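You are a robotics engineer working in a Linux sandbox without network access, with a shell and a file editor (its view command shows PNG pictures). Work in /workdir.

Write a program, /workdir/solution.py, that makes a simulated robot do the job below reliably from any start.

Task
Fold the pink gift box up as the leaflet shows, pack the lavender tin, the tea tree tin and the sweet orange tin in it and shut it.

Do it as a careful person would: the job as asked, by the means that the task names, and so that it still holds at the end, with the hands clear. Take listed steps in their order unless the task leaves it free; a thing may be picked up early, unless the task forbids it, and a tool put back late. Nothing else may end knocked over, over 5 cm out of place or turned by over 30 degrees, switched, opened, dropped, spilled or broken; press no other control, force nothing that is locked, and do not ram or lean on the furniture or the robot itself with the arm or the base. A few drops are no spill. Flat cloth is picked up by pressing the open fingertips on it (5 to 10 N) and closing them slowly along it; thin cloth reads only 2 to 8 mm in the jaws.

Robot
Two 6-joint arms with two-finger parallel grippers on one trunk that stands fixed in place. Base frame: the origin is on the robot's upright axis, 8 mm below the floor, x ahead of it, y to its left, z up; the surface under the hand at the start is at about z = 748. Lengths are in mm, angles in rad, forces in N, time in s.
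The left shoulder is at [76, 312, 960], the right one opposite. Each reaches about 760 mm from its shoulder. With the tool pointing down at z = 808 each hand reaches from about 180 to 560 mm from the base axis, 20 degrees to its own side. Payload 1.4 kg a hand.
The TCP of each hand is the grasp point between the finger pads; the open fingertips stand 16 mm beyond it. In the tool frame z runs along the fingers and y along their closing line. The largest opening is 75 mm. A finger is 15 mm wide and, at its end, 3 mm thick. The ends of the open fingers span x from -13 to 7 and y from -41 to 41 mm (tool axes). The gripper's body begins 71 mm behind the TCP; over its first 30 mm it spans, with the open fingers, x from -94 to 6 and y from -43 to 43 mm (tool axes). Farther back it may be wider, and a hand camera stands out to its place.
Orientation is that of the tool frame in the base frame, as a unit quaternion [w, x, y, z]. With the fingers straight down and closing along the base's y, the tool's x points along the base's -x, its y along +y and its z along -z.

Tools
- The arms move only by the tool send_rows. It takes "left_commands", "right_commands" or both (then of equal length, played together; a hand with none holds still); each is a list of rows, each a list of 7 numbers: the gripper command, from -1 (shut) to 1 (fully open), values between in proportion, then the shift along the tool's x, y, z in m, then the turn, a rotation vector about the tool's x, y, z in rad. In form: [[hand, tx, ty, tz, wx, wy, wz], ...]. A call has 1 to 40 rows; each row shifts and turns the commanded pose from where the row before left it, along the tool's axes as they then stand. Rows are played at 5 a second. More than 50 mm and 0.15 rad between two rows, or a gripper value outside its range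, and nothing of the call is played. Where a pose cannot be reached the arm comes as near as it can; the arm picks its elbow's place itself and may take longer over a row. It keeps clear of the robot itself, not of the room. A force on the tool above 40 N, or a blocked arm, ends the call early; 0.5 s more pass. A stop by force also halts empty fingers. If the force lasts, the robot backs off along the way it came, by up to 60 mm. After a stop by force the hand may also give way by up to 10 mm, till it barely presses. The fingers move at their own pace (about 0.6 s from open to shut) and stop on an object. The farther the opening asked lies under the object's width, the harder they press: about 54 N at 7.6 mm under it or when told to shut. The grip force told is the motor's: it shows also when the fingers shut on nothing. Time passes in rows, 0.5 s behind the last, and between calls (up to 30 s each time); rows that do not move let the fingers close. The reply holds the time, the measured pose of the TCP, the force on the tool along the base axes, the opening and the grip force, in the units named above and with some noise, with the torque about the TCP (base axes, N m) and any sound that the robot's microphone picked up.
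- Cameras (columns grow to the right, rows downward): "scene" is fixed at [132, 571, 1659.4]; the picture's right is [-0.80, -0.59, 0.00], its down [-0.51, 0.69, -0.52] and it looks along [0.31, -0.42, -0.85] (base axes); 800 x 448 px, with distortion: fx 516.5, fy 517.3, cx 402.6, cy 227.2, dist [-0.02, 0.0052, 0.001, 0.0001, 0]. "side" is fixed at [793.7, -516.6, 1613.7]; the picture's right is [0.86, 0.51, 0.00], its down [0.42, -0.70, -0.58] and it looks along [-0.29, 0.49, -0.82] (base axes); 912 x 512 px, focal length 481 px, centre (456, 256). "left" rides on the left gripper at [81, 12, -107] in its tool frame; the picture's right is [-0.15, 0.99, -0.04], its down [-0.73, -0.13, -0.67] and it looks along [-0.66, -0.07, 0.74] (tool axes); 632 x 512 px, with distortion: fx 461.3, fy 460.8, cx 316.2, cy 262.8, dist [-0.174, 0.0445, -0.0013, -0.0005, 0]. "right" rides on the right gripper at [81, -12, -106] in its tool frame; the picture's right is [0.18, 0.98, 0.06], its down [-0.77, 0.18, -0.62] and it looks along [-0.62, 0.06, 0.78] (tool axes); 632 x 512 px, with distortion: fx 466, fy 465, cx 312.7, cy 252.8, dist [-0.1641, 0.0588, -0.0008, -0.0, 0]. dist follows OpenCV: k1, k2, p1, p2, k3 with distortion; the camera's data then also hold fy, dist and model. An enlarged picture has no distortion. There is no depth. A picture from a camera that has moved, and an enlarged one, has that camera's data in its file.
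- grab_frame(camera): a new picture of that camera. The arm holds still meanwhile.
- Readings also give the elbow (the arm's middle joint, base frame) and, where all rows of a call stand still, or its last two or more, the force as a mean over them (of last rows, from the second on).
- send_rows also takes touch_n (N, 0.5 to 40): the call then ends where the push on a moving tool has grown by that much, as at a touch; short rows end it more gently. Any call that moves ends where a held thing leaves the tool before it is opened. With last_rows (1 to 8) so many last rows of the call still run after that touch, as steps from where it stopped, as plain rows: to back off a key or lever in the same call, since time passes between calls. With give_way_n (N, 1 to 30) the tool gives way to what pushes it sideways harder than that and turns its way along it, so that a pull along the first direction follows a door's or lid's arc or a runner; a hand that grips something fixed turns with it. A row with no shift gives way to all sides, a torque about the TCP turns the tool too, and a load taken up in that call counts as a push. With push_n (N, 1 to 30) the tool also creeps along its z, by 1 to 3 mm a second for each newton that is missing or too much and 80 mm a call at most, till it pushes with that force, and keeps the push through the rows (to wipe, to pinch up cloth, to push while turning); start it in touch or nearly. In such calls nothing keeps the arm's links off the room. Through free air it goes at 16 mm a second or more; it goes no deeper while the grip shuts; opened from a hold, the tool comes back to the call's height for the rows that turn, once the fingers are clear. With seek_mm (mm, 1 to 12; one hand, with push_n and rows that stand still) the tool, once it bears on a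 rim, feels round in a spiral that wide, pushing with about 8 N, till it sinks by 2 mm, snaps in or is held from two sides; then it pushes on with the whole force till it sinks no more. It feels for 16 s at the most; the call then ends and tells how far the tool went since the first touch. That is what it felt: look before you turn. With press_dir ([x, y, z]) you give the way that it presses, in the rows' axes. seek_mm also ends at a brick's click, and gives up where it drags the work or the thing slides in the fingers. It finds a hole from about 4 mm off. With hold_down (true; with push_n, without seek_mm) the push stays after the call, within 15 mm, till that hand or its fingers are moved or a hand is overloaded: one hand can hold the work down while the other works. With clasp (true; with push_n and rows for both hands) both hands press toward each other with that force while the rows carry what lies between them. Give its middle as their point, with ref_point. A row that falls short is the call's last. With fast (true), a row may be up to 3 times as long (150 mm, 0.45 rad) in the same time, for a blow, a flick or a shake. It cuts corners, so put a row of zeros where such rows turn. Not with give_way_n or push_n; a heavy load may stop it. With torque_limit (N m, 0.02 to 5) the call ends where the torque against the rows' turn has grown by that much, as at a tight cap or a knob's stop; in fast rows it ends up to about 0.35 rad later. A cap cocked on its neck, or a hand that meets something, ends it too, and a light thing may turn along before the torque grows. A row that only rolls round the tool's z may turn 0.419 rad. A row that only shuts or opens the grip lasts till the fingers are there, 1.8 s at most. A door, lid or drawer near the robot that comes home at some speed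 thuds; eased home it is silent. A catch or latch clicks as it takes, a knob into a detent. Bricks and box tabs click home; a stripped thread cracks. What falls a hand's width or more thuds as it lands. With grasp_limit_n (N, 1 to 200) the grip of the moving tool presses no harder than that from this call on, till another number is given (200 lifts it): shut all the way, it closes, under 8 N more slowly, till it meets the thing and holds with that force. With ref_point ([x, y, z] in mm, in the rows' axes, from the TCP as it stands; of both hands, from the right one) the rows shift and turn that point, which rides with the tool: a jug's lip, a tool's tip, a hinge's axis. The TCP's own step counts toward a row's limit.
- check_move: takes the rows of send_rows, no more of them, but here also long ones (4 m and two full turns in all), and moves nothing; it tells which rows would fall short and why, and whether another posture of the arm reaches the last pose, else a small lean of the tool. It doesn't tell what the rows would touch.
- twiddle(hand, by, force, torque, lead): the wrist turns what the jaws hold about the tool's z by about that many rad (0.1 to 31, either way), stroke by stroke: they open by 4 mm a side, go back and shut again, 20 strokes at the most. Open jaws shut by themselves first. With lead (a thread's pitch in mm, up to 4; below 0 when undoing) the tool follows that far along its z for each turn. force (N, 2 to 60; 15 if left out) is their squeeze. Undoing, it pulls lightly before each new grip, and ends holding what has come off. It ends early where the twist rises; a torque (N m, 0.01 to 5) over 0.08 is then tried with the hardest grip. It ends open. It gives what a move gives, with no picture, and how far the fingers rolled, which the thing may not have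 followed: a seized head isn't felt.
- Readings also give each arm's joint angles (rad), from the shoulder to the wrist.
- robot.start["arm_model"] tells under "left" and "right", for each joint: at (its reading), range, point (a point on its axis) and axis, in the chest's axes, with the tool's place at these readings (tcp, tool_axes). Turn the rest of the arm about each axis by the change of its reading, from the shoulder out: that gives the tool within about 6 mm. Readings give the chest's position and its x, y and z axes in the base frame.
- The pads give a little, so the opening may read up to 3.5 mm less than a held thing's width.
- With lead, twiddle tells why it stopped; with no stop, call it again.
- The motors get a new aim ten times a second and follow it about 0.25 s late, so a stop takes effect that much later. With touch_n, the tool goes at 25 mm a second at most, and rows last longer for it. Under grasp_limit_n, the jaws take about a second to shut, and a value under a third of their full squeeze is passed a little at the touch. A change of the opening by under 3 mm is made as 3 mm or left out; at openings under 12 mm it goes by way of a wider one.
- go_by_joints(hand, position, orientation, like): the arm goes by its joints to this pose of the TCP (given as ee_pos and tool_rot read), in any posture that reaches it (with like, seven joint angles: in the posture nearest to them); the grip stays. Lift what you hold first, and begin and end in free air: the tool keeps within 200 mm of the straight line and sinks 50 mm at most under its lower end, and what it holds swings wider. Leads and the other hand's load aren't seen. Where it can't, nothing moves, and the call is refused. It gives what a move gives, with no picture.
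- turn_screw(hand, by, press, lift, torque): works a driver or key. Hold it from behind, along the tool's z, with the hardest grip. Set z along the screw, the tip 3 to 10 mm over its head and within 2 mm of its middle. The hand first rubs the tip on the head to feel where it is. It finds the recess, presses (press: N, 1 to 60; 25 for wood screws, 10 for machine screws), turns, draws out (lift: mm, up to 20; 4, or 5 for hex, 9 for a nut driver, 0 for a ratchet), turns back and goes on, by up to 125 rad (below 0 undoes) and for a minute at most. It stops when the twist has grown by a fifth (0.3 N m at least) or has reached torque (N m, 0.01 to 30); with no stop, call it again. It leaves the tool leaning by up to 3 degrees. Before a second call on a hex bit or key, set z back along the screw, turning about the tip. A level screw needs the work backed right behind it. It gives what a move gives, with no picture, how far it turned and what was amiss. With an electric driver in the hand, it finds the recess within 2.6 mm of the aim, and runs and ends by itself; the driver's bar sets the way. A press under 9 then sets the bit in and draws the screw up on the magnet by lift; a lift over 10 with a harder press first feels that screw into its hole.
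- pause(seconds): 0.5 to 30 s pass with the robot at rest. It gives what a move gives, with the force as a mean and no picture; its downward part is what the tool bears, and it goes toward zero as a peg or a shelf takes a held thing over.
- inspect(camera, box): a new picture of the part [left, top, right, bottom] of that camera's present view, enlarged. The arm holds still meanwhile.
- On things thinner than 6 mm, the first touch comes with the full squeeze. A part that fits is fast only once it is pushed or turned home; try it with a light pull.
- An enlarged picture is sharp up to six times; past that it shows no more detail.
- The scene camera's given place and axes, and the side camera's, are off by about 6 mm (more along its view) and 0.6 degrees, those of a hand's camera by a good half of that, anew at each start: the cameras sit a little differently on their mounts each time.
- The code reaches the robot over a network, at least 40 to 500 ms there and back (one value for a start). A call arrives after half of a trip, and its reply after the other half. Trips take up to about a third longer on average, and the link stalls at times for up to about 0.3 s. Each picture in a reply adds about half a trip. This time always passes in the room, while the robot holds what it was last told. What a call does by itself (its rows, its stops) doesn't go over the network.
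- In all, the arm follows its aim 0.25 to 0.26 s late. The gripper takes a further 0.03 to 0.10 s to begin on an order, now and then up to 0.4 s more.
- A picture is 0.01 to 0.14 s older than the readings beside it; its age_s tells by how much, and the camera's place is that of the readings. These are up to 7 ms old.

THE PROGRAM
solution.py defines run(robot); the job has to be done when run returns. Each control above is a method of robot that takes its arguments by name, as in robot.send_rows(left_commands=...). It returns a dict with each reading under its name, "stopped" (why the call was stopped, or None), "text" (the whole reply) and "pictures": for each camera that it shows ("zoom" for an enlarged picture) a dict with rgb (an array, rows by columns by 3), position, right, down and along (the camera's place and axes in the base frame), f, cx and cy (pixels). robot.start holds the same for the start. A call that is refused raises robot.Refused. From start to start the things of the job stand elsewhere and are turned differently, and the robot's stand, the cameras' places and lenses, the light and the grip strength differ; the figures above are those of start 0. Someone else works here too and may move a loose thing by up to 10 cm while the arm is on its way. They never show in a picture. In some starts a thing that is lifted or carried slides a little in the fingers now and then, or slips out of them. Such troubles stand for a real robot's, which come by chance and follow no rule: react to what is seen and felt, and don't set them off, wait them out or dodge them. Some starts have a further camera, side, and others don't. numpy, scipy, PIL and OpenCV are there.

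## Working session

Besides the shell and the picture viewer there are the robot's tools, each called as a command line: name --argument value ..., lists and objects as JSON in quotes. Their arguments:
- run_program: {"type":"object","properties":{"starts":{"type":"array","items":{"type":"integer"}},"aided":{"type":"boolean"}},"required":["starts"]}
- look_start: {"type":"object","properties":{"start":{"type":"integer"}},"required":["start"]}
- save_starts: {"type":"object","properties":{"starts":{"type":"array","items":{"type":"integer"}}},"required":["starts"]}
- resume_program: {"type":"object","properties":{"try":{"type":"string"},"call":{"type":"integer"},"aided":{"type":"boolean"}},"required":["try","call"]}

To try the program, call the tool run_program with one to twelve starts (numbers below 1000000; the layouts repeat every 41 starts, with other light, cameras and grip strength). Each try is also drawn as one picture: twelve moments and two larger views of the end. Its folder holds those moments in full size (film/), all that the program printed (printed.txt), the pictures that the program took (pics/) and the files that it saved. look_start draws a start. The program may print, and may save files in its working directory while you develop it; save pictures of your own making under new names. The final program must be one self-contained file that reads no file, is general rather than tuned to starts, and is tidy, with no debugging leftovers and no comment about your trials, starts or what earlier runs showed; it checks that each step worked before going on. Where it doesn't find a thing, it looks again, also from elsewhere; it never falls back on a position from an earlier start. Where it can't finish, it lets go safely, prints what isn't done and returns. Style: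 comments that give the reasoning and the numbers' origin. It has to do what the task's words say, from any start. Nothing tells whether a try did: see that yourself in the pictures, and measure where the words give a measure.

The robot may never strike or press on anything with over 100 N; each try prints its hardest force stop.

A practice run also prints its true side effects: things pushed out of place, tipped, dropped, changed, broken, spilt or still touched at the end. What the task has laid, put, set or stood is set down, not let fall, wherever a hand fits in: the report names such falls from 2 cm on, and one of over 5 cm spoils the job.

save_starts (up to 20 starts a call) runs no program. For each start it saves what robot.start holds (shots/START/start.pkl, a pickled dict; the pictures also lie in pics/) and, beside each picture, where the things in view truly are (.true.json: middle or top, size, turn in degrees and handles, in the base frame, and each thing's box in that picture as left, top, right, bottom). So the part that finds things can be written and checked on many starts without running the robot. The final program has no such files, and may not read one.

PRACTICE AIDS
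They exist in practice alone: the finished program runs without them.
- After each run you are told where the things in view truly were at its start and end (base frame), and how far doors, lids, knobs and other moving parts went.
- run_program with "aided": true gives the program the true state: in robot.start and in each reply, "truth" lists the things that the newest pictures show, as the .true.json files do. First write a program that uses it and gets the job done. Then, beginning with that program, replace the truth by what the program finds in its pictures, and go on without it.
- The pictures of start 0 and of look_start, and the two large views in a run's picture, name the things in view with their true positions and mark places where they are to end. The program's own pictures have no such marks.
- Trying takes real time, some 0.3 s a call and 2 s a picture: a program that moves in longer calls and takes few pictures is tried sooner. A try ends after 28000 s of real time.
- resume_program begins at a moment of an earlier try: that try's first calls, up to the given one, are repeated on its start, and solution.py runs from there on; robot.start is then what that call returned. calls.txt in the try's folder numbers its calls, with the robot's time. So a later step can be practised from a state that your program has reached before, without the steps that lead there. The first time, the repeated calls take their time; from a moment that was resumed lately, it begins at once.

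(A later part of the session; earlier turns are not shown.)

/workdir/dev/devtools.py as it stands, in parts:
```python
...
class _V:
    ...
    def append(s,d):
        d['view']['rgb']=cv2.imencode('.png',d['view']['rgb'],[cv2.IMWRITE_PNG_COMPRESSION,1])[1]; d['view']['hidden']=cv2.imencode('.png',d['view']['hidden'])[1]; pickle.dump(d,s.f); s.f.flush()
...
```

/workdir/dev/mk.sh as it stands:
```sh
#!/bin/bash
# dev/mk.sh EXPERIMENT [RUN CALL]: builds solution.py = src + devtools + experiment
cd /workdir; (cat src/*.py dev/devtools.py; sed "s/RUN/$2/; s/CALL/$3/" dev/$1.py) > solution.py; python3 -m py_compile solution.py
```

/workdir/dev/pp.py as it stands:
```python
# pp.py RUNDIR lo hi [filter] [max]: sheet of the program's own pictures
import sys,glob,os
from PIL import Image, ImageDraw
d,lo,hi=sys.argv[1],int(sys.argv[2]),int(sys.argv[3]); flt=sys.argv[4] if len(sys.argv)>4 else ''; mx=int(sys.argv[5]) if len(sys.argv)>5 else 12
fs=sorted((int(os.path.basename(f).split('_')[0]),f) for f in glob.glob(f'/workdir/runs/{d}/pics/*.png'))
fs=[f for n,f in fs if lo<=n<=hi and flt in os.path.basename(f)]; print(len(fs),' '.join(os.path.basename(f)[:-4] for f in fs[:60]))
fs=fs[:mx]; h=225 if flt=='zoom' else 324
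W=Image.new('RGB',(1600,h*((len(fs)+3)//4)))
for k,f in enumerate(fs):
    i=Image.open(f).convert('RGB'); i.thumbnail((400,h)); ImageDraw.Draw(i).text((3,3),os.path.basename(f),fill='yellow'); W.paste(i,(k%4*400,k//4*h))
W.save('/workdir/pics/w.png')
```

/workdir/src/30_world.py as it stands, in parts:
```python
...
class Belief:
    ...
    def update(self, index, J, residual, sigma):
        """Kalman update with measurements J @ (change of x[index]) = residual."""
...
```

View /workdir/pics/w.png

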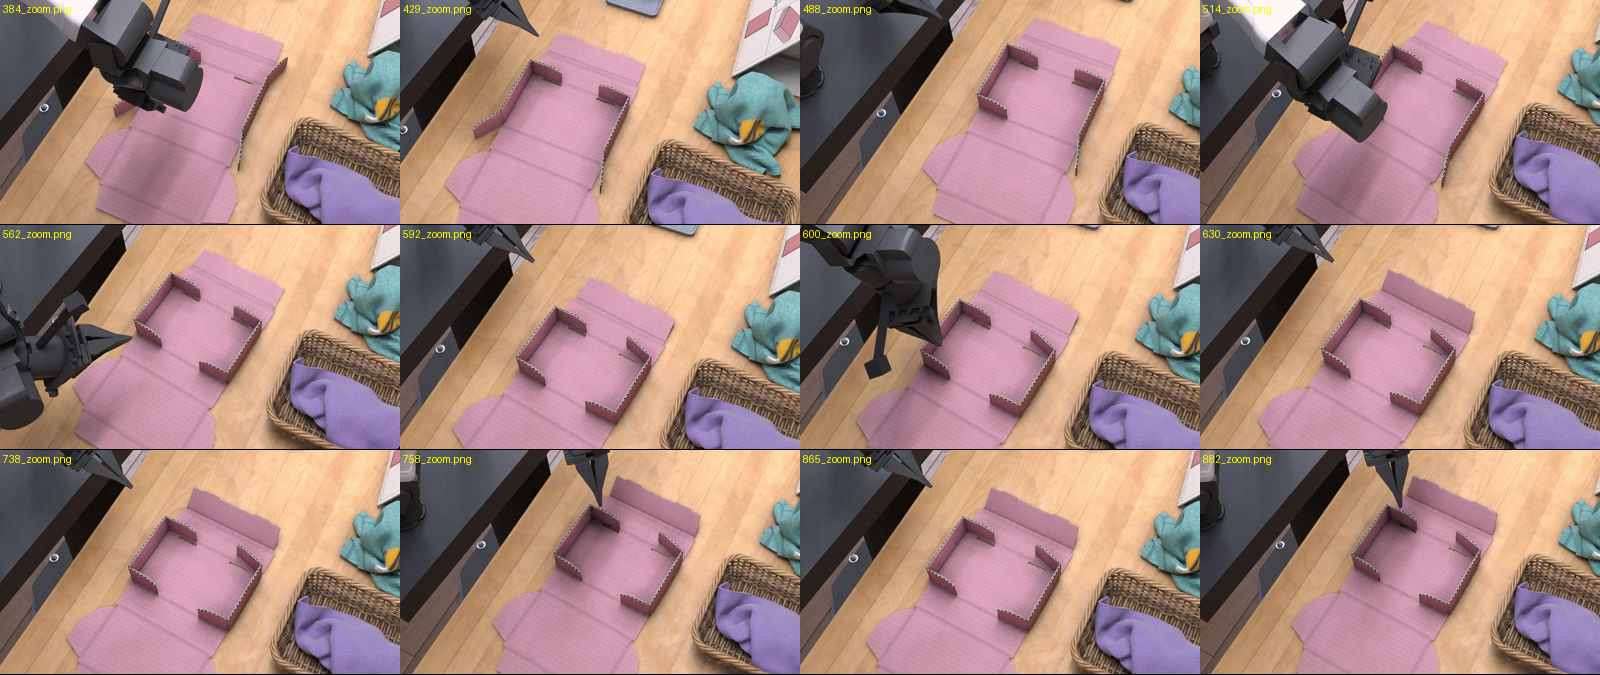

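```bash
cd /workdir && dev/mk.sh full; sed -n 1,160p src/70_front.py; awk '$1>=630 && $1<=740 {printf "%s ",substr($4,1,5)}' runs/104_start833/calls.txt
```

```text
# ---------------------------------------------------------------------------
# The front: a double wall that is rolled over the ears and held by two tabs in the floor
# ---------------------------------------------------------------------------

def roll_ways(arm, along, roll, pitch):
    """The ways, by phase, of a hand that pushes the front up, over the ears and down inside."""
    hand, angles = Straddle(arm, "front", along, roll, pitch), arm.belief.angles()
    wall, top, inner = TOP_Y - WALL_Y, INNER_Y - TOP_Y, Straddle(arm, "inner", along, roll).depth
    front, strip, bend = (angles[name] for name in carried("front"))
    lean, upright, jaws, phases = rad(-27), rad(89), 26.0, {}

    def add(place, lean, opening, push):
        """The inner finger's tip is at the place."""
        phases.setdefault(phase, []).append(
            (hand.pose(place, lean, opening / 2), hand.force(-push.real, -push.imag), opening))

    def under(edge):
        """Where the fingertip is when the edge lies on the finger's back."""
        reach = min(15, edge.imag - 4)
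        return edge + (3.1 + 0.175 * reach - 1j * reach) * np.exp(1j * lean)

    def on_inner(lever, *folds):
        """A place on the inner wall's outer face, that far from its crease."""
        return np.exp(1j * np.cumsum(folds)) @ [wall, top, lever - 1j * SKIN]

    def comb(heights, force):
        """The jaws go down over the wall; they narrow once the outer finger is safely past its top."""
        for height in heights:
            back, opening = lean * np.interp(height, [24, 44], [0, 1]), np.interp(height, [36, 42], [21, jaws])
            down = force * np.interp(height, [20, 30, 42, 50, 56], [0.3, 0.85, 1, 0.85, 0.23])
            add(SKIN - opening * np.cos(back) + 1j * height, back, opening, 0.25 * down - 3.3 - 1j * down)

    if front < rad(35):
        # The lowest crease has the longest lever, so the whole front rises until it meets the sides.
        phase, edge = "raise", on_inner(inner + 1j * SKIN, front, strip, bend)
        for aside, force in ((10, 0), (3, 0), (0, -3), (0, -6)):
            add(under(edge) + aside, lean, 0, force + 0j)
        for angle in np.r_[np.linspace(np.angle(edge), rad(100), 17)[1:], [rad(100)] * 5]:
            out = np.exp(1j * angle)
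            add(under(np.interp(angle, [min(np.angle(edge), 0.9), 1], [abs(edge), min(abs(edge), inner + 49)]) * out),
                lean, 0, (2.5j - np.clip(3 / np.tan(angle + 0.2), 1, 6)) * out)
        front = sprung(upright)
        for angle in np.linspace(upright - 0.2, front - 0.25, 6):
            add(on_inner(32, angle, strip, bend) + 3, lean, 0, 0j)
    if strip + bend < rad(90):
        # A fresh crease is stiffer than a folded one, so the top strip's gives only to a hard push close by.
        # Friction would keep the fingertip from sliding there: it is set on anew.
        phase = "set on"
        for angle in np.r_[[front - 0.25] * 3, np.linspace(front - 0.15, upright, 11)]:
            load = np.interp(angle, [front, upright], [0, 1])
            folds = angle, strip + rad(3) * load, bend + rad(5) * load
            add(on_inner(14, *folds) + 3 * np.exp(1j * lean), lean, jaws, 4j * load * np.exp(1j * (sum(folds) - 0.1)))
        phase = "break"
        for down in np.r_[3.5:18:1.5, [18] * 5, 14, 9]:
            load = min(down / 14, 1)
            add(on_inner(14, upright, strip + rad(15) * load, bend + rad(23) * load) + 3 * np.exp(1j * lean),
                lean, jaws, -3 - 0.3 * down - 1j * down)
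        phase = "comb"
        comb(np.r_[[56] * 5, 54:20:-2.5], 13)       # eased at first, the wall lets the ears swing back
    elif not front_stands(arm.belief):
        # It has been rolled over before and sprung back: the outer finger brings the wall upright.
        phase = "comb"
        for aside, angle in [(10 + 6j, front)] + [(0, a) for a in np.linspace(front, upright, 10)]:
            add((wall - 7 - 1j * SKIN) * np.exp(1j * angle) - 40 * np.exp(1j * lean) + aside, lean, 40,
                0j if aside else -4 + 0j)
        comb(np.r_[50:20:-2.5], np.interp(strip + bend, rad([60, 110]), [13, 5]))
    # The tabs now stand on the floor, and only a pinch close to them can slide them over it.
    for height, opening in zip([20, 16, 12] + [9] * 10, [26] + [29] * 5 + [24, 19, 14] + [0] * 4):
        phase = "straddle" if opening > 24 else "pinch"
        add(SKIN - (opening + max(opening, 9)) / 2 + 1j * height + 8 * (not phases), 0, opening,
            -2 - 2j * (opening > 24))
    return {phase: Way(arm, poses, forces, 15 * abs(pitch) + 0.03 * abs(along), np.array(openings))
            for phase, steps in phases.items() for poses, forces, openings in [zip(*steps)]}


def roll(rig, ways):
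    """Go through the phases, with a check on the fingertip after each one that matters."""
    higher = 0.0
    for phase, way in ways.items():
        arm = way.arm

        def go(way):
            """Short calls give the ears time to slide aside. Returns by how much the hand ends too high."""
            for first in range(0, len(way.tips), 4):
                follow(rig, way[first:first + 4].shifted(higher * Z), grasp_limit_n=200)
            return arm.pose()[0][2] - way.tips[-1, 2]

        high = go(way)
        for _ in range(2):
            if phase == "set on" and abs(high - 1) > 3.5:       # the lever has to be right to a quarter
                go(way[::-2])
                higher += 1 - high
                high = go(way)
        if phase == "break" and rig.belief.in_box(arm.pose()[0])[1] < -WALL_Y - 1:
            raise Failed("the top of the front wall does not give")     # to go on would fold the wrong crease
        for _ in range(5):
            if phase == "straddle" and high > 4:                # friction on the wall holds the soft arm up
                shove(rig, arm, [arm.goal] * 2, arm.force - min(0.15 * high, 2.5) * Z)
                high = arm.pose()[0][2] - way.tips[-1, 2]
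        if phase == "straddle" and high > 15:
            raise Failed("the fingers do not get down over the front wall")


def caught(top):
    """With the tabs in their slots, the front and all that it holds can stand in one way only."""
    return {name: ({"top": top, "inner": 180 - top}.get(name, 90), int(name == "front"))
            for name in carried("front") + ["front ear+", "front ear-", "side+", "side-"]}


SPRUNG = {"front": (52, 6), "top": (50, 0), "inner": (52, 18)}
RAISED = {"front": (40, 15), "inner": (28, 10)}


def roll_front(rig):
    belief = rig.belief
    choices = list(itertools.product(rig.arms.values(), (-55, -20, 20, 55), (1, -1), rad([-30, -15, 0, 15, 30])))
    ways = [functools.reduce(Way.__add__, roll_ways(*choice).values()) for choice in choices]
    card = np.r_[belief.card(), belief.card(["inner"], dict(front=np.pi / 2, top=np.pi / 2, inner=0))]
    spots = grid((-55, -28, 0, 28, 55), (8, 22))
    score, number, spot, axes = plan_pair(rig, ways, spots, 0.02 * np.abs(spots[:, 0]), card)
    yield score
    arm = ways[number].arm
    park(rig, arm)
    hold(rig, rig.other(arm), spot, axes, HOLD)
    come_over(rig, arm, ways[number].tips[0], ways[number].axes[0], ways[number].opening[0])
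    glance(rig, arm)
    ways = roll_ways(*choices[number])
    first = next(iter(ways.values()))
    sink(rig, arm, first.tips[0], first.axes[0])
    belief.doubt(["front ear+", "front ear-", "side+", "side-"], 3)
    belief.outcomes = [caught(77), SPRUNG, RAISED, {"inner": (30, 15)}]
    rig.clicked &= front_stands(belief)
    roll(rig, ways)
    # Pinched flat, the wall has its tabs over their slots, and the inner pad's friction drags them in.
    # A pull outward gives that pad the greater share.
    if arm.opening < 7:
        raise Failed("the fingers have not got both layers of the front wall")
    for _ in range(2):
        if arm.squeeze > 28:                        # eased to about 19 N, the pads can slide
            rig.move(arm, [arm.goal] * 2, None, arm.opening - 2.3)
    (tip, axes), outward = arm.pose(), -belief.box_pose()[1] @ Y
    for force, depth in ((12, 0), (18, 0), (22, 1), (25, 2), (27, 3), (29, 4)):
        if not rig.clicked:
            shove(rig, arm, arm.line([(tip - depth * Z, axes)] * 2), force * (0.2 * outward - Z))
    arm.goal = arm.q + arm.slack()
    shove(rig, arm, [arm.goal] * 3, np.outer([0.6, 0.25, 0], arm.force))
    # Should the tabs not have caught, the front needs the whole opening to spring out in.
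    (tip, axes), openings = arm.pose(arm.goal), np.linspace(15, FULL_OPENING, 6)
    rig.move(arm, arm.joints(tip + np.outer(openings / 5, outward), axes)[0], None, openings)
    park(rig, arm)
    let_go(rig, rig.other(arm))


def press_front(rig):
    """Push the tabs deeper with the shut fingers, set across the wall's top so that they cannot slip off."""
    belief = rig.belief
    spots = grid((-50, -25, 0, 25, 50), [5.5 - WALL_Y]) + (TOP_Y - WALL_Y + 1.5) * Z
    turns = [belief.box_pose()[1] @ about(1, lean) @ frame(-Z, about(2, twist) @ Y)
send_ check send_ check send_ check send_ check send_ check send_ check send_ check send_ check send_ check send_ check send_ check send_ check send_ check send_ check send_ check send_ check send_ check send_ check send_ check send_ check send_ check send_ check send_ check send_ check send_ check send_ grab_ check send_ check send_ grab_ inspe check send_ grab_ check send_ check send_ check send_ check send_ check send_ check send_ check send_ grab_ inspe check send_ check send_ grab_ check send_ check send_ check send_ check send_ check send_ grab_ check send_ check send_ check send_ check send_ check send_ check send_ check send_ check send_ check send_ 
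```

run_program --starts '[833,852,836]' --aided true

```text
start 833: the program ran to its end; ended at 1830 s after 1240 calls; force stops 0; side effects: none; picture: runs/105_start833/film.png
truly, at the start (base frame, mm): pink gift box middle [339.0, -30.0, 733.0], turned 175.0 degrees; lavender tin middle [376.0, 262.0, 745.0], turned 176.0 degrees; pink gift box inside top [339.0, -32.0, 734.0], turned 175.0 degrees; tea tree tin middle [330.0, 328.0, 745.0], turned -95.0 degrees; sweet orange tin middle [330.0, 430.0, 745.0], turned 76.0 degrees; tin tray middle [355.0, 331.0, 737.0], turned 7.0 degrees; pink gift box right side middle [219.0, -21.0, 733.0], turned to 0.0 degrees (shut 90.0, open 0.0); pink gift box right front ear middle [226.0, 66.0, 733.0], turned to -0.0 degrees (shut 90.0, open 0.0); pink gift box front wall middle [346.0, 55.0, 733.0], turned to -0.0 degrees (shut 90.0, open 0.0); pink gift box wall top middle [348.0, 82.0, 733.0], turned to -0.0 degrees (shut 90.0, open 0.0); pink gift box inner wall middle [350.0, 109.0, 733.0], turned to -0.0 degrees (shut 90.0, open 0.0); pink gift box right back ear middle [212.0, -106.0, 733.0], turned to 0.0 degrees (shut 90.0, open 0.0); pink gift box back wall middle [332.0, -116.0, 733.0], turned to -0.0 degrees (shut 90.0, open 0.0); pink gift box left side middle [459.0, -40.0, 733.0], turned to 0.0 degrees (shut 90.0, open 0.0); pink gift box left front ear middle [466.0, 47.0, 733.0], turned to -0.0 degrees (shut 90.0, open 0.0); pink gift box right lid wing middle [217.0, -190.0, 733.0], turned to 0.0 degrees (shut 90.0, open 0.0)
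truly, at the end (base frame, mm): pink gift box middle [365.0, -74.0, 733.0], turned 177.0 degrees; lavender tin middle [422.0, -81.0, 743.0], turned -89.0 degrees; pink gift box inside top [365.0, -76.0, 734.0], turned 177.0 degrees; tea tree tin middle [312.0, -75.0, 743.0], turned -97.0 degrees; sweet orange tin middle [368.0, -77.0, 743.0], turned 90.0 degrees; tin tray middle [355.0, 331.0, 737.0], turned 7.0 degrees; pink gift box back wall middle [362.0, -137.0, 757.0], turned to 87.3 degrees (shut 90.0, open 0.0); pink gift box right back ear middle [293.0, -129.0, 757.0], turned to 89.4 degrees (shut 90.0, open 0.0); pink gift box left back ear middle [432.0, -136.0, 757.0], turned to 89.4 degrees (shut 90.0, open 0.0); pink gift box lid middle [365.0, -81.0, 781.0], turned to 92.4 degrees (shut 90.0, open 0.0); pink gift box right lid wing middle [273.0, -74.0, 763.0], turned to 88.2 degrees (shut 90.0, open 0.0); pink gift box right side middle [269.0, -69.0, 757.0], turned to 90.2 degrees (shut 90.0, open 0.0); box leaflet middle [669.0, 367.0, 864.0], turned -80.0 degrees; pink gift box left lid wing middle [457.0, -83.0, 763.0], turned to 89.5 degrees (shut 90.0, open 0.0); pink gift box left side middle [462.0, -79.0, 757.0], turned to 90.2 degrees (shut 90.0, open 0.0); pink gift box wall top middle [368.0, -16.0, 781.0], turned to 86.8 degrees (shut 90.0, open 0.0)
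truly, parts that move: pink gift box right side turns from 90 (shut) to 0 (open) degrees: 0 at the start, 0 to 157 on the way, 90.2 at the end; pink gift box right front ear turns from 90 (shut) to 0 (open) degrees: -0 at the start, -65.9 to 136.6 on the way, 89.6 at the end; pink gift box front wall turns from 90 (shut) to 0 (open) degrees: -0 at the start, -2.1 to 90.6 on the way, 89.4 at the end; pink gift box wall top turns from 90 (shut) to 0 (open) degrees: -0 at the start, -0 to 97.7 on the way, 86.8 at the end; pink gift box inner wall turns from 90 (shut) to 0 (open) degrees: -0 at the start, -0 to 109.8 on the way, 92.3 at the end; pink gift box right back ear turns from 90 (shut) to 0 (open) degrees: 0 at the start, -65.8 to 157.2 on the way, 89.4 at the end; pink gift box back wall turns from 90 (shut) to 0 (open) degrees: -0 at the start, -2.3 to 90.5 on the way, 87.3 at the end; pink gift box left side turns from 90 (shut) to 0 (open) degrees: 0 at the start, 0 to 154.8 on the way, 90.2 at the end

start 852: the program ran to its end; ended at 2443 s after 1723 calls; force stops 0; side effects: none; picture: runs/105_start852/film.png
truly, at the start (base frame, mm): pink gift box middle [489.0, -137.0, 735.0], turned -173.0 degrees; lavender tin middle [535.0, 169.0, 747.0], turned -45.0 degrees; pink gift box inside top [489.0, -138.0, 736.0], turned -173.0 degrees; tea tree tin middle [370.0, 260.0, 747.0], turned 139.0 degrees; sweet orange tin middle [443.0, 233.0, 747.0], turned -138.0 degrees; pink gift box right side middle [369.0, -151.0, 735.0], turned to 0.0 degrees (shut 90.0, open 0.0); pink gift box right back ear middle [379.0, -235.0, 735.0], turned to 0.0 degrees (shut 90.0, open 0.0); pink gift box right front ear middle [359.0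, -64.0, 735.0], turned to -0.0 degrees (shut 90.0, open 0.0); pink gift box back wall middle [499.0, -222.0, 735.0], turned to -0.0 degrees (shut 90.0, open 0.0); pink gift box front wall middle [479.0, -51.0, 735.0], turned to -0.0 degrees (shut 90.0, open 0.0); pink gift box right lid wing middle [400.0, -317.0, 735.0], turned to 0.0 degrees (shut 90.0, open 0.0); pink gift box wall top middle [476.0, -24.0, 735.0], turned to -0.0 degrees (shut 90.0, open 0.0); pink gift box inner wall middle [472.0, 3.0, 735.0], turned to -0.0 degrees (shut 90.0, open 0.0); pink gift box lid middle [508.0, -302.0, 735.0], turned to -0.0 degrees (shut 90.0, open 0.0); tin tray middle [458.0, 230.0, 739.0], turned 66.0 degrees; pink gift box left side middle [609.0, -123.0, 735.0], turned to 0.0 degrees (shut 90.0, open 0.0)
truly, at the end (base frame, mm): pink gift box middle [387.0, -104.0, 735.0], turned 177.0 degrees; lavender tin middle [442.0, -111.0, 745.0], turned -108.0 degrees; pink gift box inside top [387.0, -106.0, 736.0], turned 177.0 degrees; tea tree tin middle [328.0, -105.0, 745.0], turned 135.0 degrees; sweet orange tin middle [383.0, -105.0, 745.0], turned -180.0 degrees; pink gift box right back ear middle [314.0, -159.0, 759.0], turned to 89.4 degrees (shut 90.0, open 0.0); pink gift box back wall middle [384.0, -167.0, 759.0], turned to 87.2 degrees (shut 90.0, open 0.0); tin tray middle [458.0, 230.0, 739.0], turned 66.0 degrees; pink gift box left back ear middle [453.0, -166.0, 759.0], turned to 89.4 degrees (shut 90.0, open 0.0); pink gift box lid middle [386.0, -111.0, 785.0], turned to 90.4 degrees (shut 90.0, open 0.0); pink gift box right lid wing middle [295.0, -103.0, 768.0], turned to 92.0 degrees (shut 90.0, open 0.0); pink gift box right side middle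 [290.0, -99.0, 759.0], turned to 89.4 degrees (shut 90.0, open 0.0); pink gift box left lid wing middle [478.0, -113.0, 767.0], turned to 90.4 degrees (shut 90.0, open 0.0); pink gift box left side middle [483.0, -109.0, 759.0], turned to 89.4 degrees (shut 90.0, open 0.0); pink gift box wall top middle [390.0, -45.0, 783.0], turned to 87.0 degrees (shut 90.0, open 0.0); pink gift box lid flap middle [390.0, -54.0, 768.0], turned to 88.8 degrees (shut 90.0, open 0.0)
truly, parts that move: pink gift box right side turns from 90 (shut) to 0 (open) degrees: 0 at the start, 0 to 160.8 on the way, 89.4 at the end; pink gift box right back ear turns from 90 (shut) to 0 (open) degrees: 0 at the start, -71.7 to 157.4 on the way, 89.4 at the end; pink gift box right front ear turns from 90 (shut) to 0 (open) degrees: -0 at the start, -71.4 to 136.4 on the way, 89.6 at the end; pink gift box back wall turns from 90 (shut) to 0 (open) degrees: -0 at the start, -3.6 to 90.6 on the way, 87.2 at the end; pink gift box front wall turns from 90 (shut) to 0 (open) degrees: -0 at the start, -2.6 to 90.6 on the way, 89.4 at the end; pink gift box right lid wing turns from 90 (shut) to 0 (open) degrees: 0 at the start, 0 to 157.6 on the way, 92 at the end; pink gift box wall top turns from 90 (shut) to 0 (open) degrees: -0 at the start, -0.1 to 97.8 on the way, 87 at the end; pink gift box inner wall turns from 90 (shut) to 0 (open) degrees: -0 at the start, -0 to 111.2 on the way, 92.2 at the end
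Backing off: the fingers do not get down over the front wall
Backing off: the fingers do not get down over the front wall
Backing off: the fingers do not get down over the front wall
Backing off: the fingers do not get down over the front wall

start 836: the program ran to its end; ended at 2446 s after 1310 calls; force stops 0; side effects: none; picture: runs/105_start836/film.png
truly, at the start (base frame, mm): pink gift box middle [432.0, -145.0, 746.0], turned -171.0 degrees; lavender tin middle [400.0, 144.0, 758.0], turned -79.0 degrees; pink gift box inside top [433.0, -147.0, 748.0], turned -171.0 degrees; tea tree tin middle [545.0, 233.0, 758.0], turned -89.0 degrees; sweet orange tin middle [457.0, 197.0, 758.0], turned -135.0 degrees; pink gift box right front ear middle [300.0, -77.0, 746.0], turned to -0.0 degrees (shut 90.0, open 0.0); pink gift box right side middle [313.0, -164.0, 746.0], turned to 0.0 degrees (shut 90.0, open 0.0); pink gift box front wall middle [419.0, -60.0, 746.0], turned to -0.0 degrees (shut 90.0, open 0.0); pink gift box wall top middle [415.0, -33.0, 746.0], turned to -0.0 degrees (shut 90.0, open 0.0); pink gift box inner wall middle [411.0, -6.0, 746.0], turned to -0.0 degrees (shut 90.0, open 0.0); pink gift box right back ear middle [327.0, -248.0, 746.0], turned to 0.0 degrees (shut 90.0, open 0.0); pink gift box back wall middle [446.0, -230.0, 746.0], turned to -0.0 degrees (shut 90.0, open 0.0); pink gift box left front ear middle [538.0, -40.0, 746.0], turned to -0.0 degrees (shut 90.0, open 0.0); pink gift box right lid wing middle [350.0, -329.0, 746.0], turned to 0.0 degrees (shut 90.0, open 0.0); pink gift box left side middle [552.0, -126.0, 746.0], turned to 0.0 degrees (shut 90.0, open 0.0); pink gift box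 lid middle [458.0, -309.0, 746.0], turned to -0.0 degrees (shut 90.0, open 0.0)
truly, at the end (base frame, mm): pink gift box middle [393.0, -127.0, 746.0], turned 178.0 degrees; lavender tin middle [453.0, -133.0, 756.0], turned -154.0 degrees; pink gift box inside top [393.0, -129.0, 748.0], turned 178.0 degrees; tea tree tin middle [335.0, -127.0, 756.0], turned 161.0 degrees; sweet orange tin middle [396.0, -130.0, 756.0], turned -52.0 degrees; pink gift box right back ear middle [321.0, -183.0, 770.0], turned to 89.4 degrees (shut 90.0, open 0.0); pink gift box back wall middle [390.0, -190.0, 771.0], turned to 87.2 degrees (shut 90.0, open 0.0); pink gift box lid middle [392.0, -134.0, 796.0], turned to 90.7 degrees (shut 90.0, open 0.0); pink gift box left back ear middle [460.0, -188.0, 770.0], turned to 89.4 degrees (shut 90.0, open 0.0); pink gift box right lid wing middle [300.0, -128.0, 779.0], turned to 88.3 degrees (shut 90.0, open 0.0); pink gift box right side middle [296.0, -124.0, 771.0], turned to 90.2 degrees (shut 90.0, open 0.0); tin tray middle [485.0, 201.0, 750.0], turned -50.0 degrees; pink gift box left lid wing middle [484.0, -134.0, 779.0], turned to 91.6 degrees (shut 90.0, open 0.0); pink gift box left side middle [489.0, -130.0, 771.0], turned to 89.9 degrees (shut 90.0, open 0.0); pink gift box wall top middle [395.0, -69.0, 795.0], turned to 88.8 degrees (shut 90.0, open 0.0); pink gift box lid flap middle [394.0, -77.0, 779.0], turned to 88.6 degrees (shut 90.0, open 0.0)
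truly, parts that move: pink gift box right front ear turns from 90 (shut) to 0 (open) degrees: -0 at the start, -52 to 147.3 on the way, 89.6 at the end; pink gift box right side turns from 90 (shut) to 0 (open) degrees: 0 at the start, 0 to 155.4 on the way, 90.2 at the end; pink gift box front wall turns from 90 (shut) to 0 (open) degrees: -0 at the start, -2.7 to 91.3 on the way, 89.4 at the end; pink gift box wall top turns from 90 (shut) to 0 (open) degrees: -0 at the start, -0.2 to 98.2 on the way, 88.8 at the end; pink gift box inner wall turns from 90 (shut) to 0 (open) degrees: -0 at the start, -0 to 110.6 on the way, 90.3 at the end; pink gift box right back ear turns from 90 (shut) to 0 (open) degrees: 0 at the start, -52.4 to 137.2 on the way, 89.4 at the end; pink gift box back wall turns from 90 (shut) to 0 (open) degrees: -0 at the start, -2.3 to 90.6 on the way, 87.2 at the end; pink gift box left front ear turns from 90 (shut) to 0 (open) degrees: -0 at the start, -35.4 to 157 on the way, 89.6 at the end
```

```bash
cd /workdir && cp dev/final_104.py solution.py; sed -n '600,603p' runs/104_start833/calls.txt; python3 dev/pp.py 104_start833 622 770 '' 8 | cut -c1-300; cp pics/w.png pics/w2.png; ls runs/104_start833/film; python3 dev/pp.py 104_start852 840 1400 zoom 16 | cut -c1-300
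```

```text
600 944.4 s send_rows
601 944.4 s check_move
602 945.8 s send_rows
603 945.8 s check_move
12 623_right 629_right 630_zoom 635_right 646_left 732_right 737_right 738_zoom 742_right 757_right 758_zoom 763_right
00_0s.png
01_75s.png
02_133s.png
03_304s.png
04_595s.png
05_918s.png
06_1135s.png
07_1547s.png
08_2112s.png
09_2742s.png
10_3039s.png
11_3467s.png
17 856_zoom 889_zoom 925_zoom 962_zoom 969_zoom 999_zoom 1030_zoom 1062_zoom 1110_zoom 1152_zoom 1198_zoom 1221_zoom 1265_zoom 1288_zoom 1330_zoom 1338_zoom 1366_zoom
```

View /workdir/pics/w2.png

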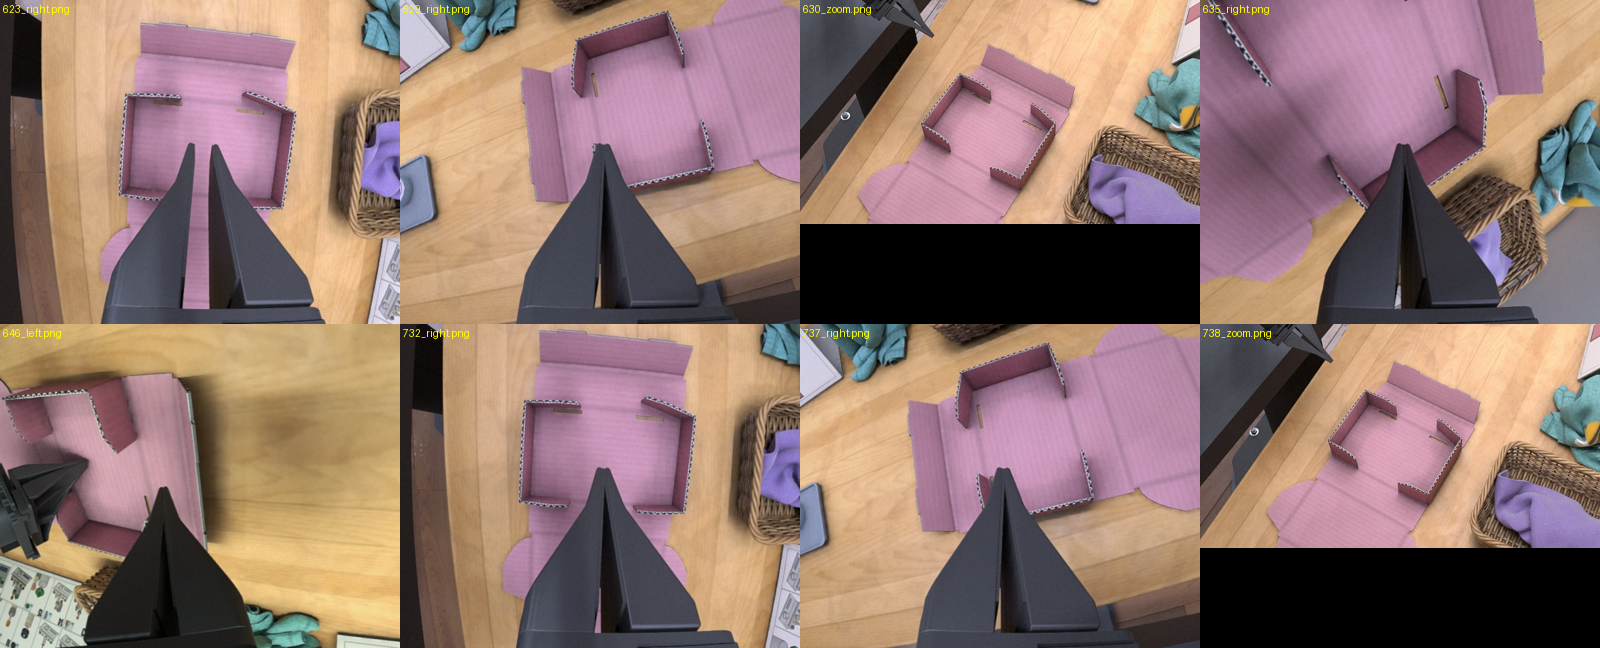

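View /workdir/pics/w.png

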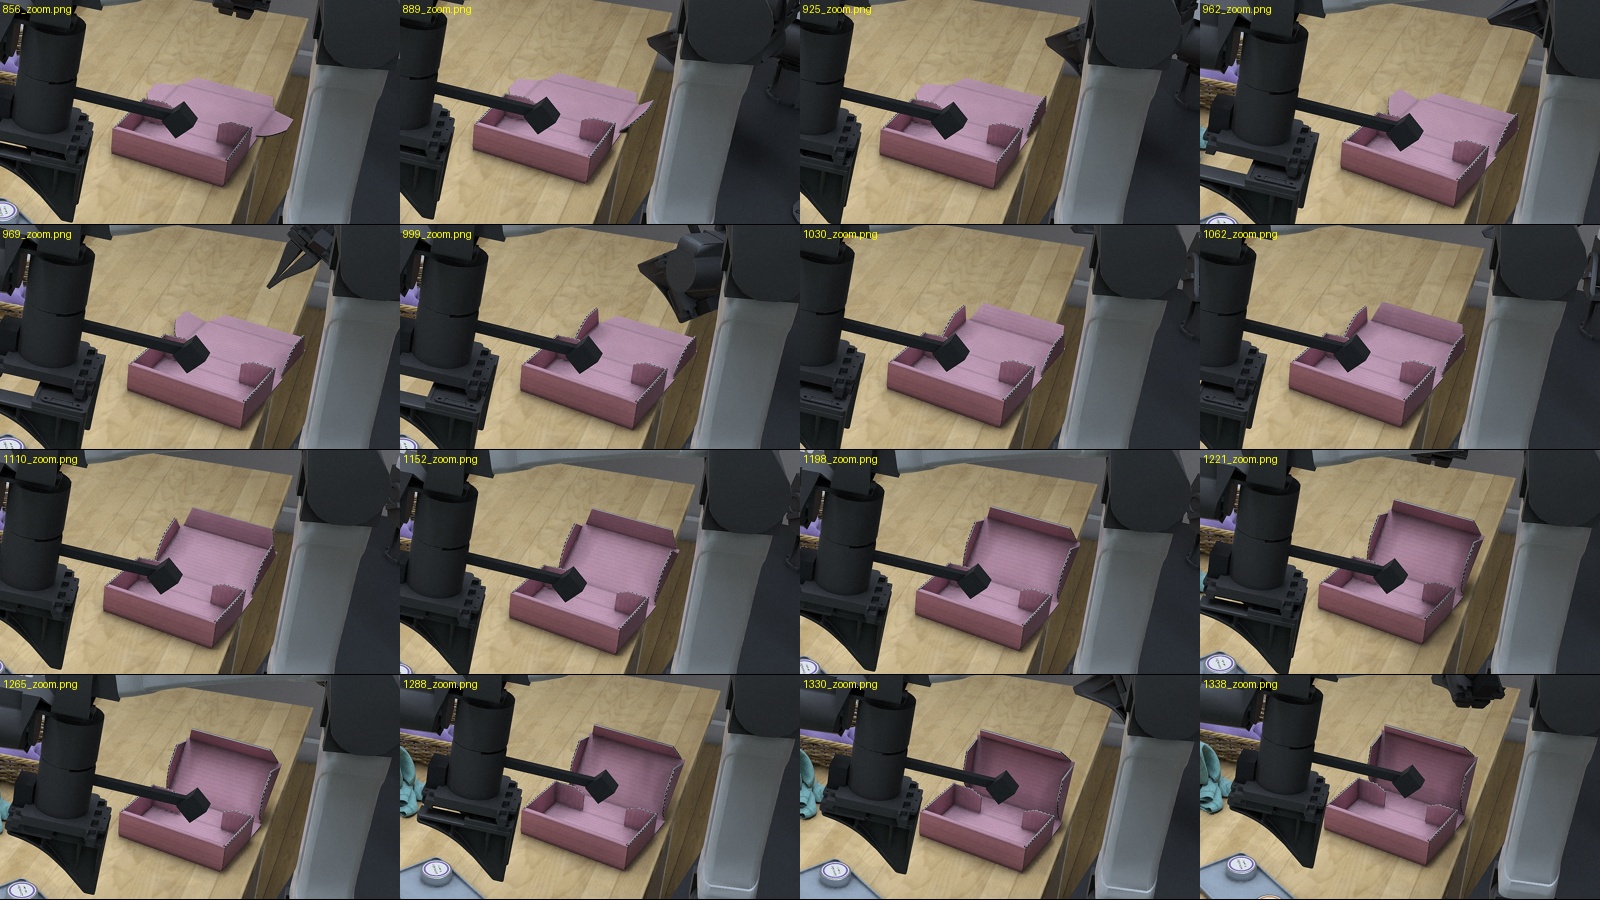

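```bash
cd /workdir && python3 dev/pp.py 104_start852 1050 1112 right 4 | cut -c1-200; cat > dev/ears.py <<'E'
import glob,re,os
for d in sorted(glob.glob('/workdir/runs/09[589]_*')+glob.glob('/workdir/runs/10[035-9]_*')+glob.glob('/workdir/runs/1[1-9][0-9]_*')):
    if not os.path.exists(d+'/log.txt'): continue
    st={}; o=[]
    for l in open(d+'/log.txt'):
        if 'obs[' in l: st.update(re.findall(r' ([a-z+-]+)=(-?\d+(?:/-?\d+)?)',l))
        if 'ROLL_FRONT' in l: o.append('F '+' '.join(st.get(k,'?') for k in('fe+','fe-'))+' s '+' '.join(st.get(k,'?').split('/')[-1] for k in('s+','s-')) if not any(x[0]=='F' for x in o) else 'F!')
        if 'LIFT_BACK' in l: o.append('B '+' '.join(st.get(k,'?') for k in('be+','be-')) if not any(x[0]=='B' for x in o) else 'B!')
        if 'RAISE_BACK' in l: o.append('R')
    print(d[14:].replace('start',''),' | '.join(o))
E
python3 dev/ears.py; sed -n '/^def ear_way/,/^def right_wall/p' src/65_push.py | head -90
```

```text
5 1056_right 1061_right 1078_right 1104_right 1109_right
095_10 F 87 87 s 87 87 | B 87 182/-40 | R
095_11 F 87 82 s 88 86 | F! | F! | B 87 87 | R
095_15 F 87 83 s 87 88 | B 88 88 | R
095_16 F 88 89 s 85 86 | B 89 88 | R
095_17 F 88 87 s 85 86 | F! | F! | F! | F! | F! | F!
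095_41 
095_46 F 89 93/73 s 89 89 | F! | F! | B 87 88 | R
095_53 
095_59 F 87 89 s 88 85 | F! | F! | B 87 87 | R
095_6 F 90 86 s 85 86 | B 90 89 | R
095_7 F 88 84 s 87 86 | F! | F! | F! | F! | F! | F!
095_8 F 91/88 88 s 86 86 | B 89 83 | R
098_10 F 87 82 s 88 86 | B 89 87 | R | R | R | R | B! | B! | B! | B!
098_17 F 88 85 s 87 85 | F!
098_19 F 87 84 s 87 86 | B 88 87 | R
098_2 F 87 82 s 85 84 | B 87 85 | R
098_3 F 87 88 s 86 88 | B 87 88 | R
098_4 F 87 86 s 88 84 | B 89 89 | R
098_41 F 87 80 s 86 84 | B 87 84 | R
098_42 F 88 81 s 86 88 | B 90 88 | R
098_48 F 87 87 s 85 86 | B 88 87 | R
098_53 F 87 83 s 87 87 | F! | F! | B 89 87 | R
098_6 F 88 78 s 87 86 | B 89 88 | R
098_9 F 87 88 s 86 86 | F! | F! | F! | F! | F! | F! | F! | F! | F! | F! | F! | F! | F! | F! | F! | F! | F! | F! | F! | F!
099_10 F 87 80 s 89 88 | B 89 87 | R
099_14 F 87 76 s 89 86 | F! | F! | B 88 88 | R
099_17 F 87 89 s 88 89 | F! | F! | B 90 90 | R
099_18 F 87 83 s 89 87 | B 87 87 | R
099_2 F 88 83 s 89 88 | F! | F! | B 88 88 | R | R | R | R | R | R | R | R
099_49 F 87 76 s 87 87 | B 87 87 | R
099_5 F 89 79 s 90 87 | B 89 88 | R
099_52 F 88 77 s 90 87 | B 89 87 | R
099_53 F 87 83 s 89 89 | F! | F! | B 88 88 | R
099_54 F 87 72/71 s 89 87 | B 88 87 | R
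099_7 
099_9 F 87 78 s 90 90 | B 87 87 | R
100_14 F 87 86 s 89 87 | B 88 87 | R
100_17 F 88 91/85 s 88 87 | B 88 87 | R
100_18 F 87 92/78 s 89 88 | B 88 88 | R | R | R | R | R | R | R | R | R | R | R | R
100_2 F 87 86 s 90 89 | B 87 88 | R
100_41 F 87 81 s 88 86 | B 87 86 | R
100_44 F 87 79 s 89 89 | B 87 88 | R
100_45 F 87 85 s 90 88 | B 90 87 | R
100_47 F 87 89 s 89 87 | B 87 87 | R
100_53 F 87 82 s 88 89 | B 88 88 | R
100_56 F 87 89 s 89 87 | B 88 87 | R
100_60 F 87 76 s 90 89 | B 89 88 | R
100_7 F 87 77 s 89 87 | B 88 85 | R
103_442 F 87 81 s 89 90 | B 89 87 | R
105_833 F 87 87 s 88 90 | B 89 88 | R
105_836 F 87 78 s 88 89 | B 88 88 | R
105_852 F 88 81 s 89 88 | F! | F! | F! | F! | F! | B 89 87 | R
def ear_way(belief, name, arm, roll, pitch, angles, sides=rad(87)):
    """The way of a hand that pinches an ear from above and turns it about its crease.

    The folded side is softer than the ear's fresh crease, so a mere push would only tip it.
    It is held a little outward, which lifts the ear's lower edge clear of the floor.
    """
    panel, side = PANELS[name], PANELS[PANELS[name].parent]
    spot = side.pivot + 31 * side.outward + panel.pivot + 46 * panel.outward
    axes = about(2, pitch) @ frame(-side.outward, roll * panel.outward)
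    poses = [belief.panel_pose(name, {panel.parent: lean, name: angle}) for angle, lean in np.broadcast(angles, sides)]
    return Way(arm, [(R @ spot + t, R @ axes) for R, t in poses], np.zeros(3), 10 * abs(pitch))


def fold_ear(rig, name):
    belief = rig.belief
    now = belief.angles()[name]
    angles = np.linspace(now, rad(158), 19)
    choices, ways = [], []

    def jaws(angle):
        """Wide jaws catch the ear although the hand starts up to 25 degrees ahead of it."""
        return 32 + 80 * (angle - now)

    for choice in itertools.product(rig.arms.values(), (1, -1), rad([-24, -12, 0, 12, 24])):
        way = ear_way(belief, name, *choice, angles)
        free, wide = (leeway(way.arm, way.tips, way.axes, opening=opening)[0] > 5 for opening in (0, jaws(angles)))
        first = np.argmax(free & wide)
        last = first + np.argmin(np.r_[free[first:], False]) - 1
        if wide[first] and angles[first] < now + rad(25) and sprung(angles[last]) > min(now + rad(20), rad(85)):
            choices.append((*choice, angles[first:last + 1]))
            ways.append(ear_way(belief, name, *choices[-1]))
            late, early = angles[first] - now, angles[-1] - angles[last]
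            ways[-1].price += 10 * late + np.interp(early, [0, 0.3, 3], [0, 12, 24])
    card = np.concatenate([belief.card()] + [belief.card([name], {name: angle}) for angle in angles[::6]])
    spots = grid((-70, -35, 0, 35, 70), (-145, -85, 0, 85, 150))
    score, number, spot, axes = plan_pair(rig, ways, spots, 0.02 * np.abs(spots[:, 0]), card)
    yield score
    arm, roll, pitch, angles = choices[number]
    park(rig, arm)
    hold(rig, rig.other(arm), spot, axes, 12)
    come_over(rig, arm, ways[number].tips[0], ways[number].axes[0], jaws(angles[0]))
    glance(rig, arm)
    back = np.linspace(angles[-1], max(sprung(angles[-1]), angles[0]), 7)
    # The side is left upright: if it leant outward, the front would later wedge it farther out.
    turn = np.r_[angles, [angles[-1]] * 12, back]
    sides = np.interp(np.arange(len(turn)) - len(angles), [0, 4], rad([87, 89.7]))
    way = ear_way(belief, name, arm, roll, pitch, turn, sides)
    sink(rig, arm, way.tips[0], way.axes[0])
    belief.doubt([name], 30)
    belief.doubt([PANELS[name].parent], 3)
    shut(rig, arm, 15)
    follow(rig, way)
    rig.move(arm, [arm.goal], None, 22.0)
    belief.outcomes = [{name: (np.degrees(back[-1]), 10)}, {name: (np.degrees(now) + 25, 25)}]
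    park(rig, arm)
    let_go(rig, rig.other(arm))
```

View /workdir/pics/w.png

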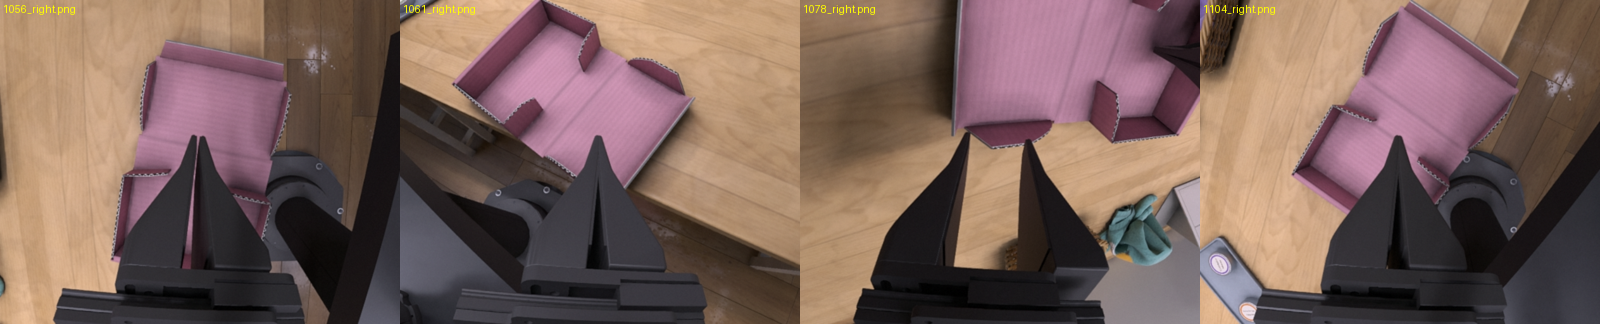

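```bash
cd /workdir && for d in 095_start46 100_start18 099_start54 099_start14 100_start60 105_start836; do echo "== $d"; awk '/FOLD_EAR fe-/{on=1} /ROLL_FRONT/{exit} on' runs/$d/log.txt | sed -E 's/^ +[0-9]+ [0-9]+s obs\[[0-9]+\] at [^ ]* e\([^)]*\)//' | grep -oE "^[0-9]+ [A-Z_]+( [a-z]+[+-]?)?|fe-=[0-9/^-]+" | tr '\n' ' '; echo; done; grep -n "^def sprung" -A5 src/*.py | cut -d- -f3- ; python3 - <<'E'
import glob,os
fs=sorted((int(os.path.basename(f).split('_')[0]),f) for f in glob.glob('/workdir/runs/104_start852/pics/*.png'))
from PIL import Image, ImageDraw
sel=[fs[i-1][1] for i in range(len(fs)) if 'zoom' in fs[i][1] and 480<fs[i][0]<1000][:12]
W=Image.new('RGB',(1596,432))
for k,f in enumerate(sel):
    i=Image.open(f).convert('RGB'); i.thumbnail((266,216)); ImageDraw.Draw(i).text((3,3),os.path.basename(f),fill='yellow'); W.paste(i,(k%6*266,k//6*216))
W.save('/workdir/pics/w.png')
E
```

```text
== 095_start46
296 FOLD_EAR fe- fe-=89 343 FOLD_EAR be+ 390 FOLD_EAR be- 435 RAISE_PANEL inner fe-=93/73 
== 100_start18
450 FOLD_EAR fe- fe-=89 500 FOLD_EAR be+ 550 FOLD_EAR be- 602 RAISE_PANEL inner fe-=92/78 
== 099_start54
355 FOLD_EAR fe- fe-=68 399 FOLD_EAR fe- fe-=87 449 FOLD_EAR be+ 503 FOLD_EAR be- 553 RAISE_PANEL inner 592 RAISE_PANEL inner fe-=72/71 
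== 099_start14
394 FOLD_EAR fe- fe-=88 446 FOLD_EAR be+ 496 FOLD_EAR be- 546 RAISE_PANEL inner fe-=76 592 CARRY 
== 100_start60
387 FOLD_EAR fe- fe-=86 431 FOLD_EAR be+ 487 FOLD_EAR be- 537 RAISE_PANEL inner fe-=76 
== 105_start836
423 FOLD_EAR fe- fe-=89 473 FOLD_EAR be+ 523 FOLD_EAR be- 571 RAISE_PANEL inner fe-=92/78 603 CARRY fe-=78 
src/60_fold.py:16:def sprung(angle):
    return 0.64 * (angle - rad(12))


class Straddle:
    """Hand poses with one finger on either side of a crease that lies on the table.
```

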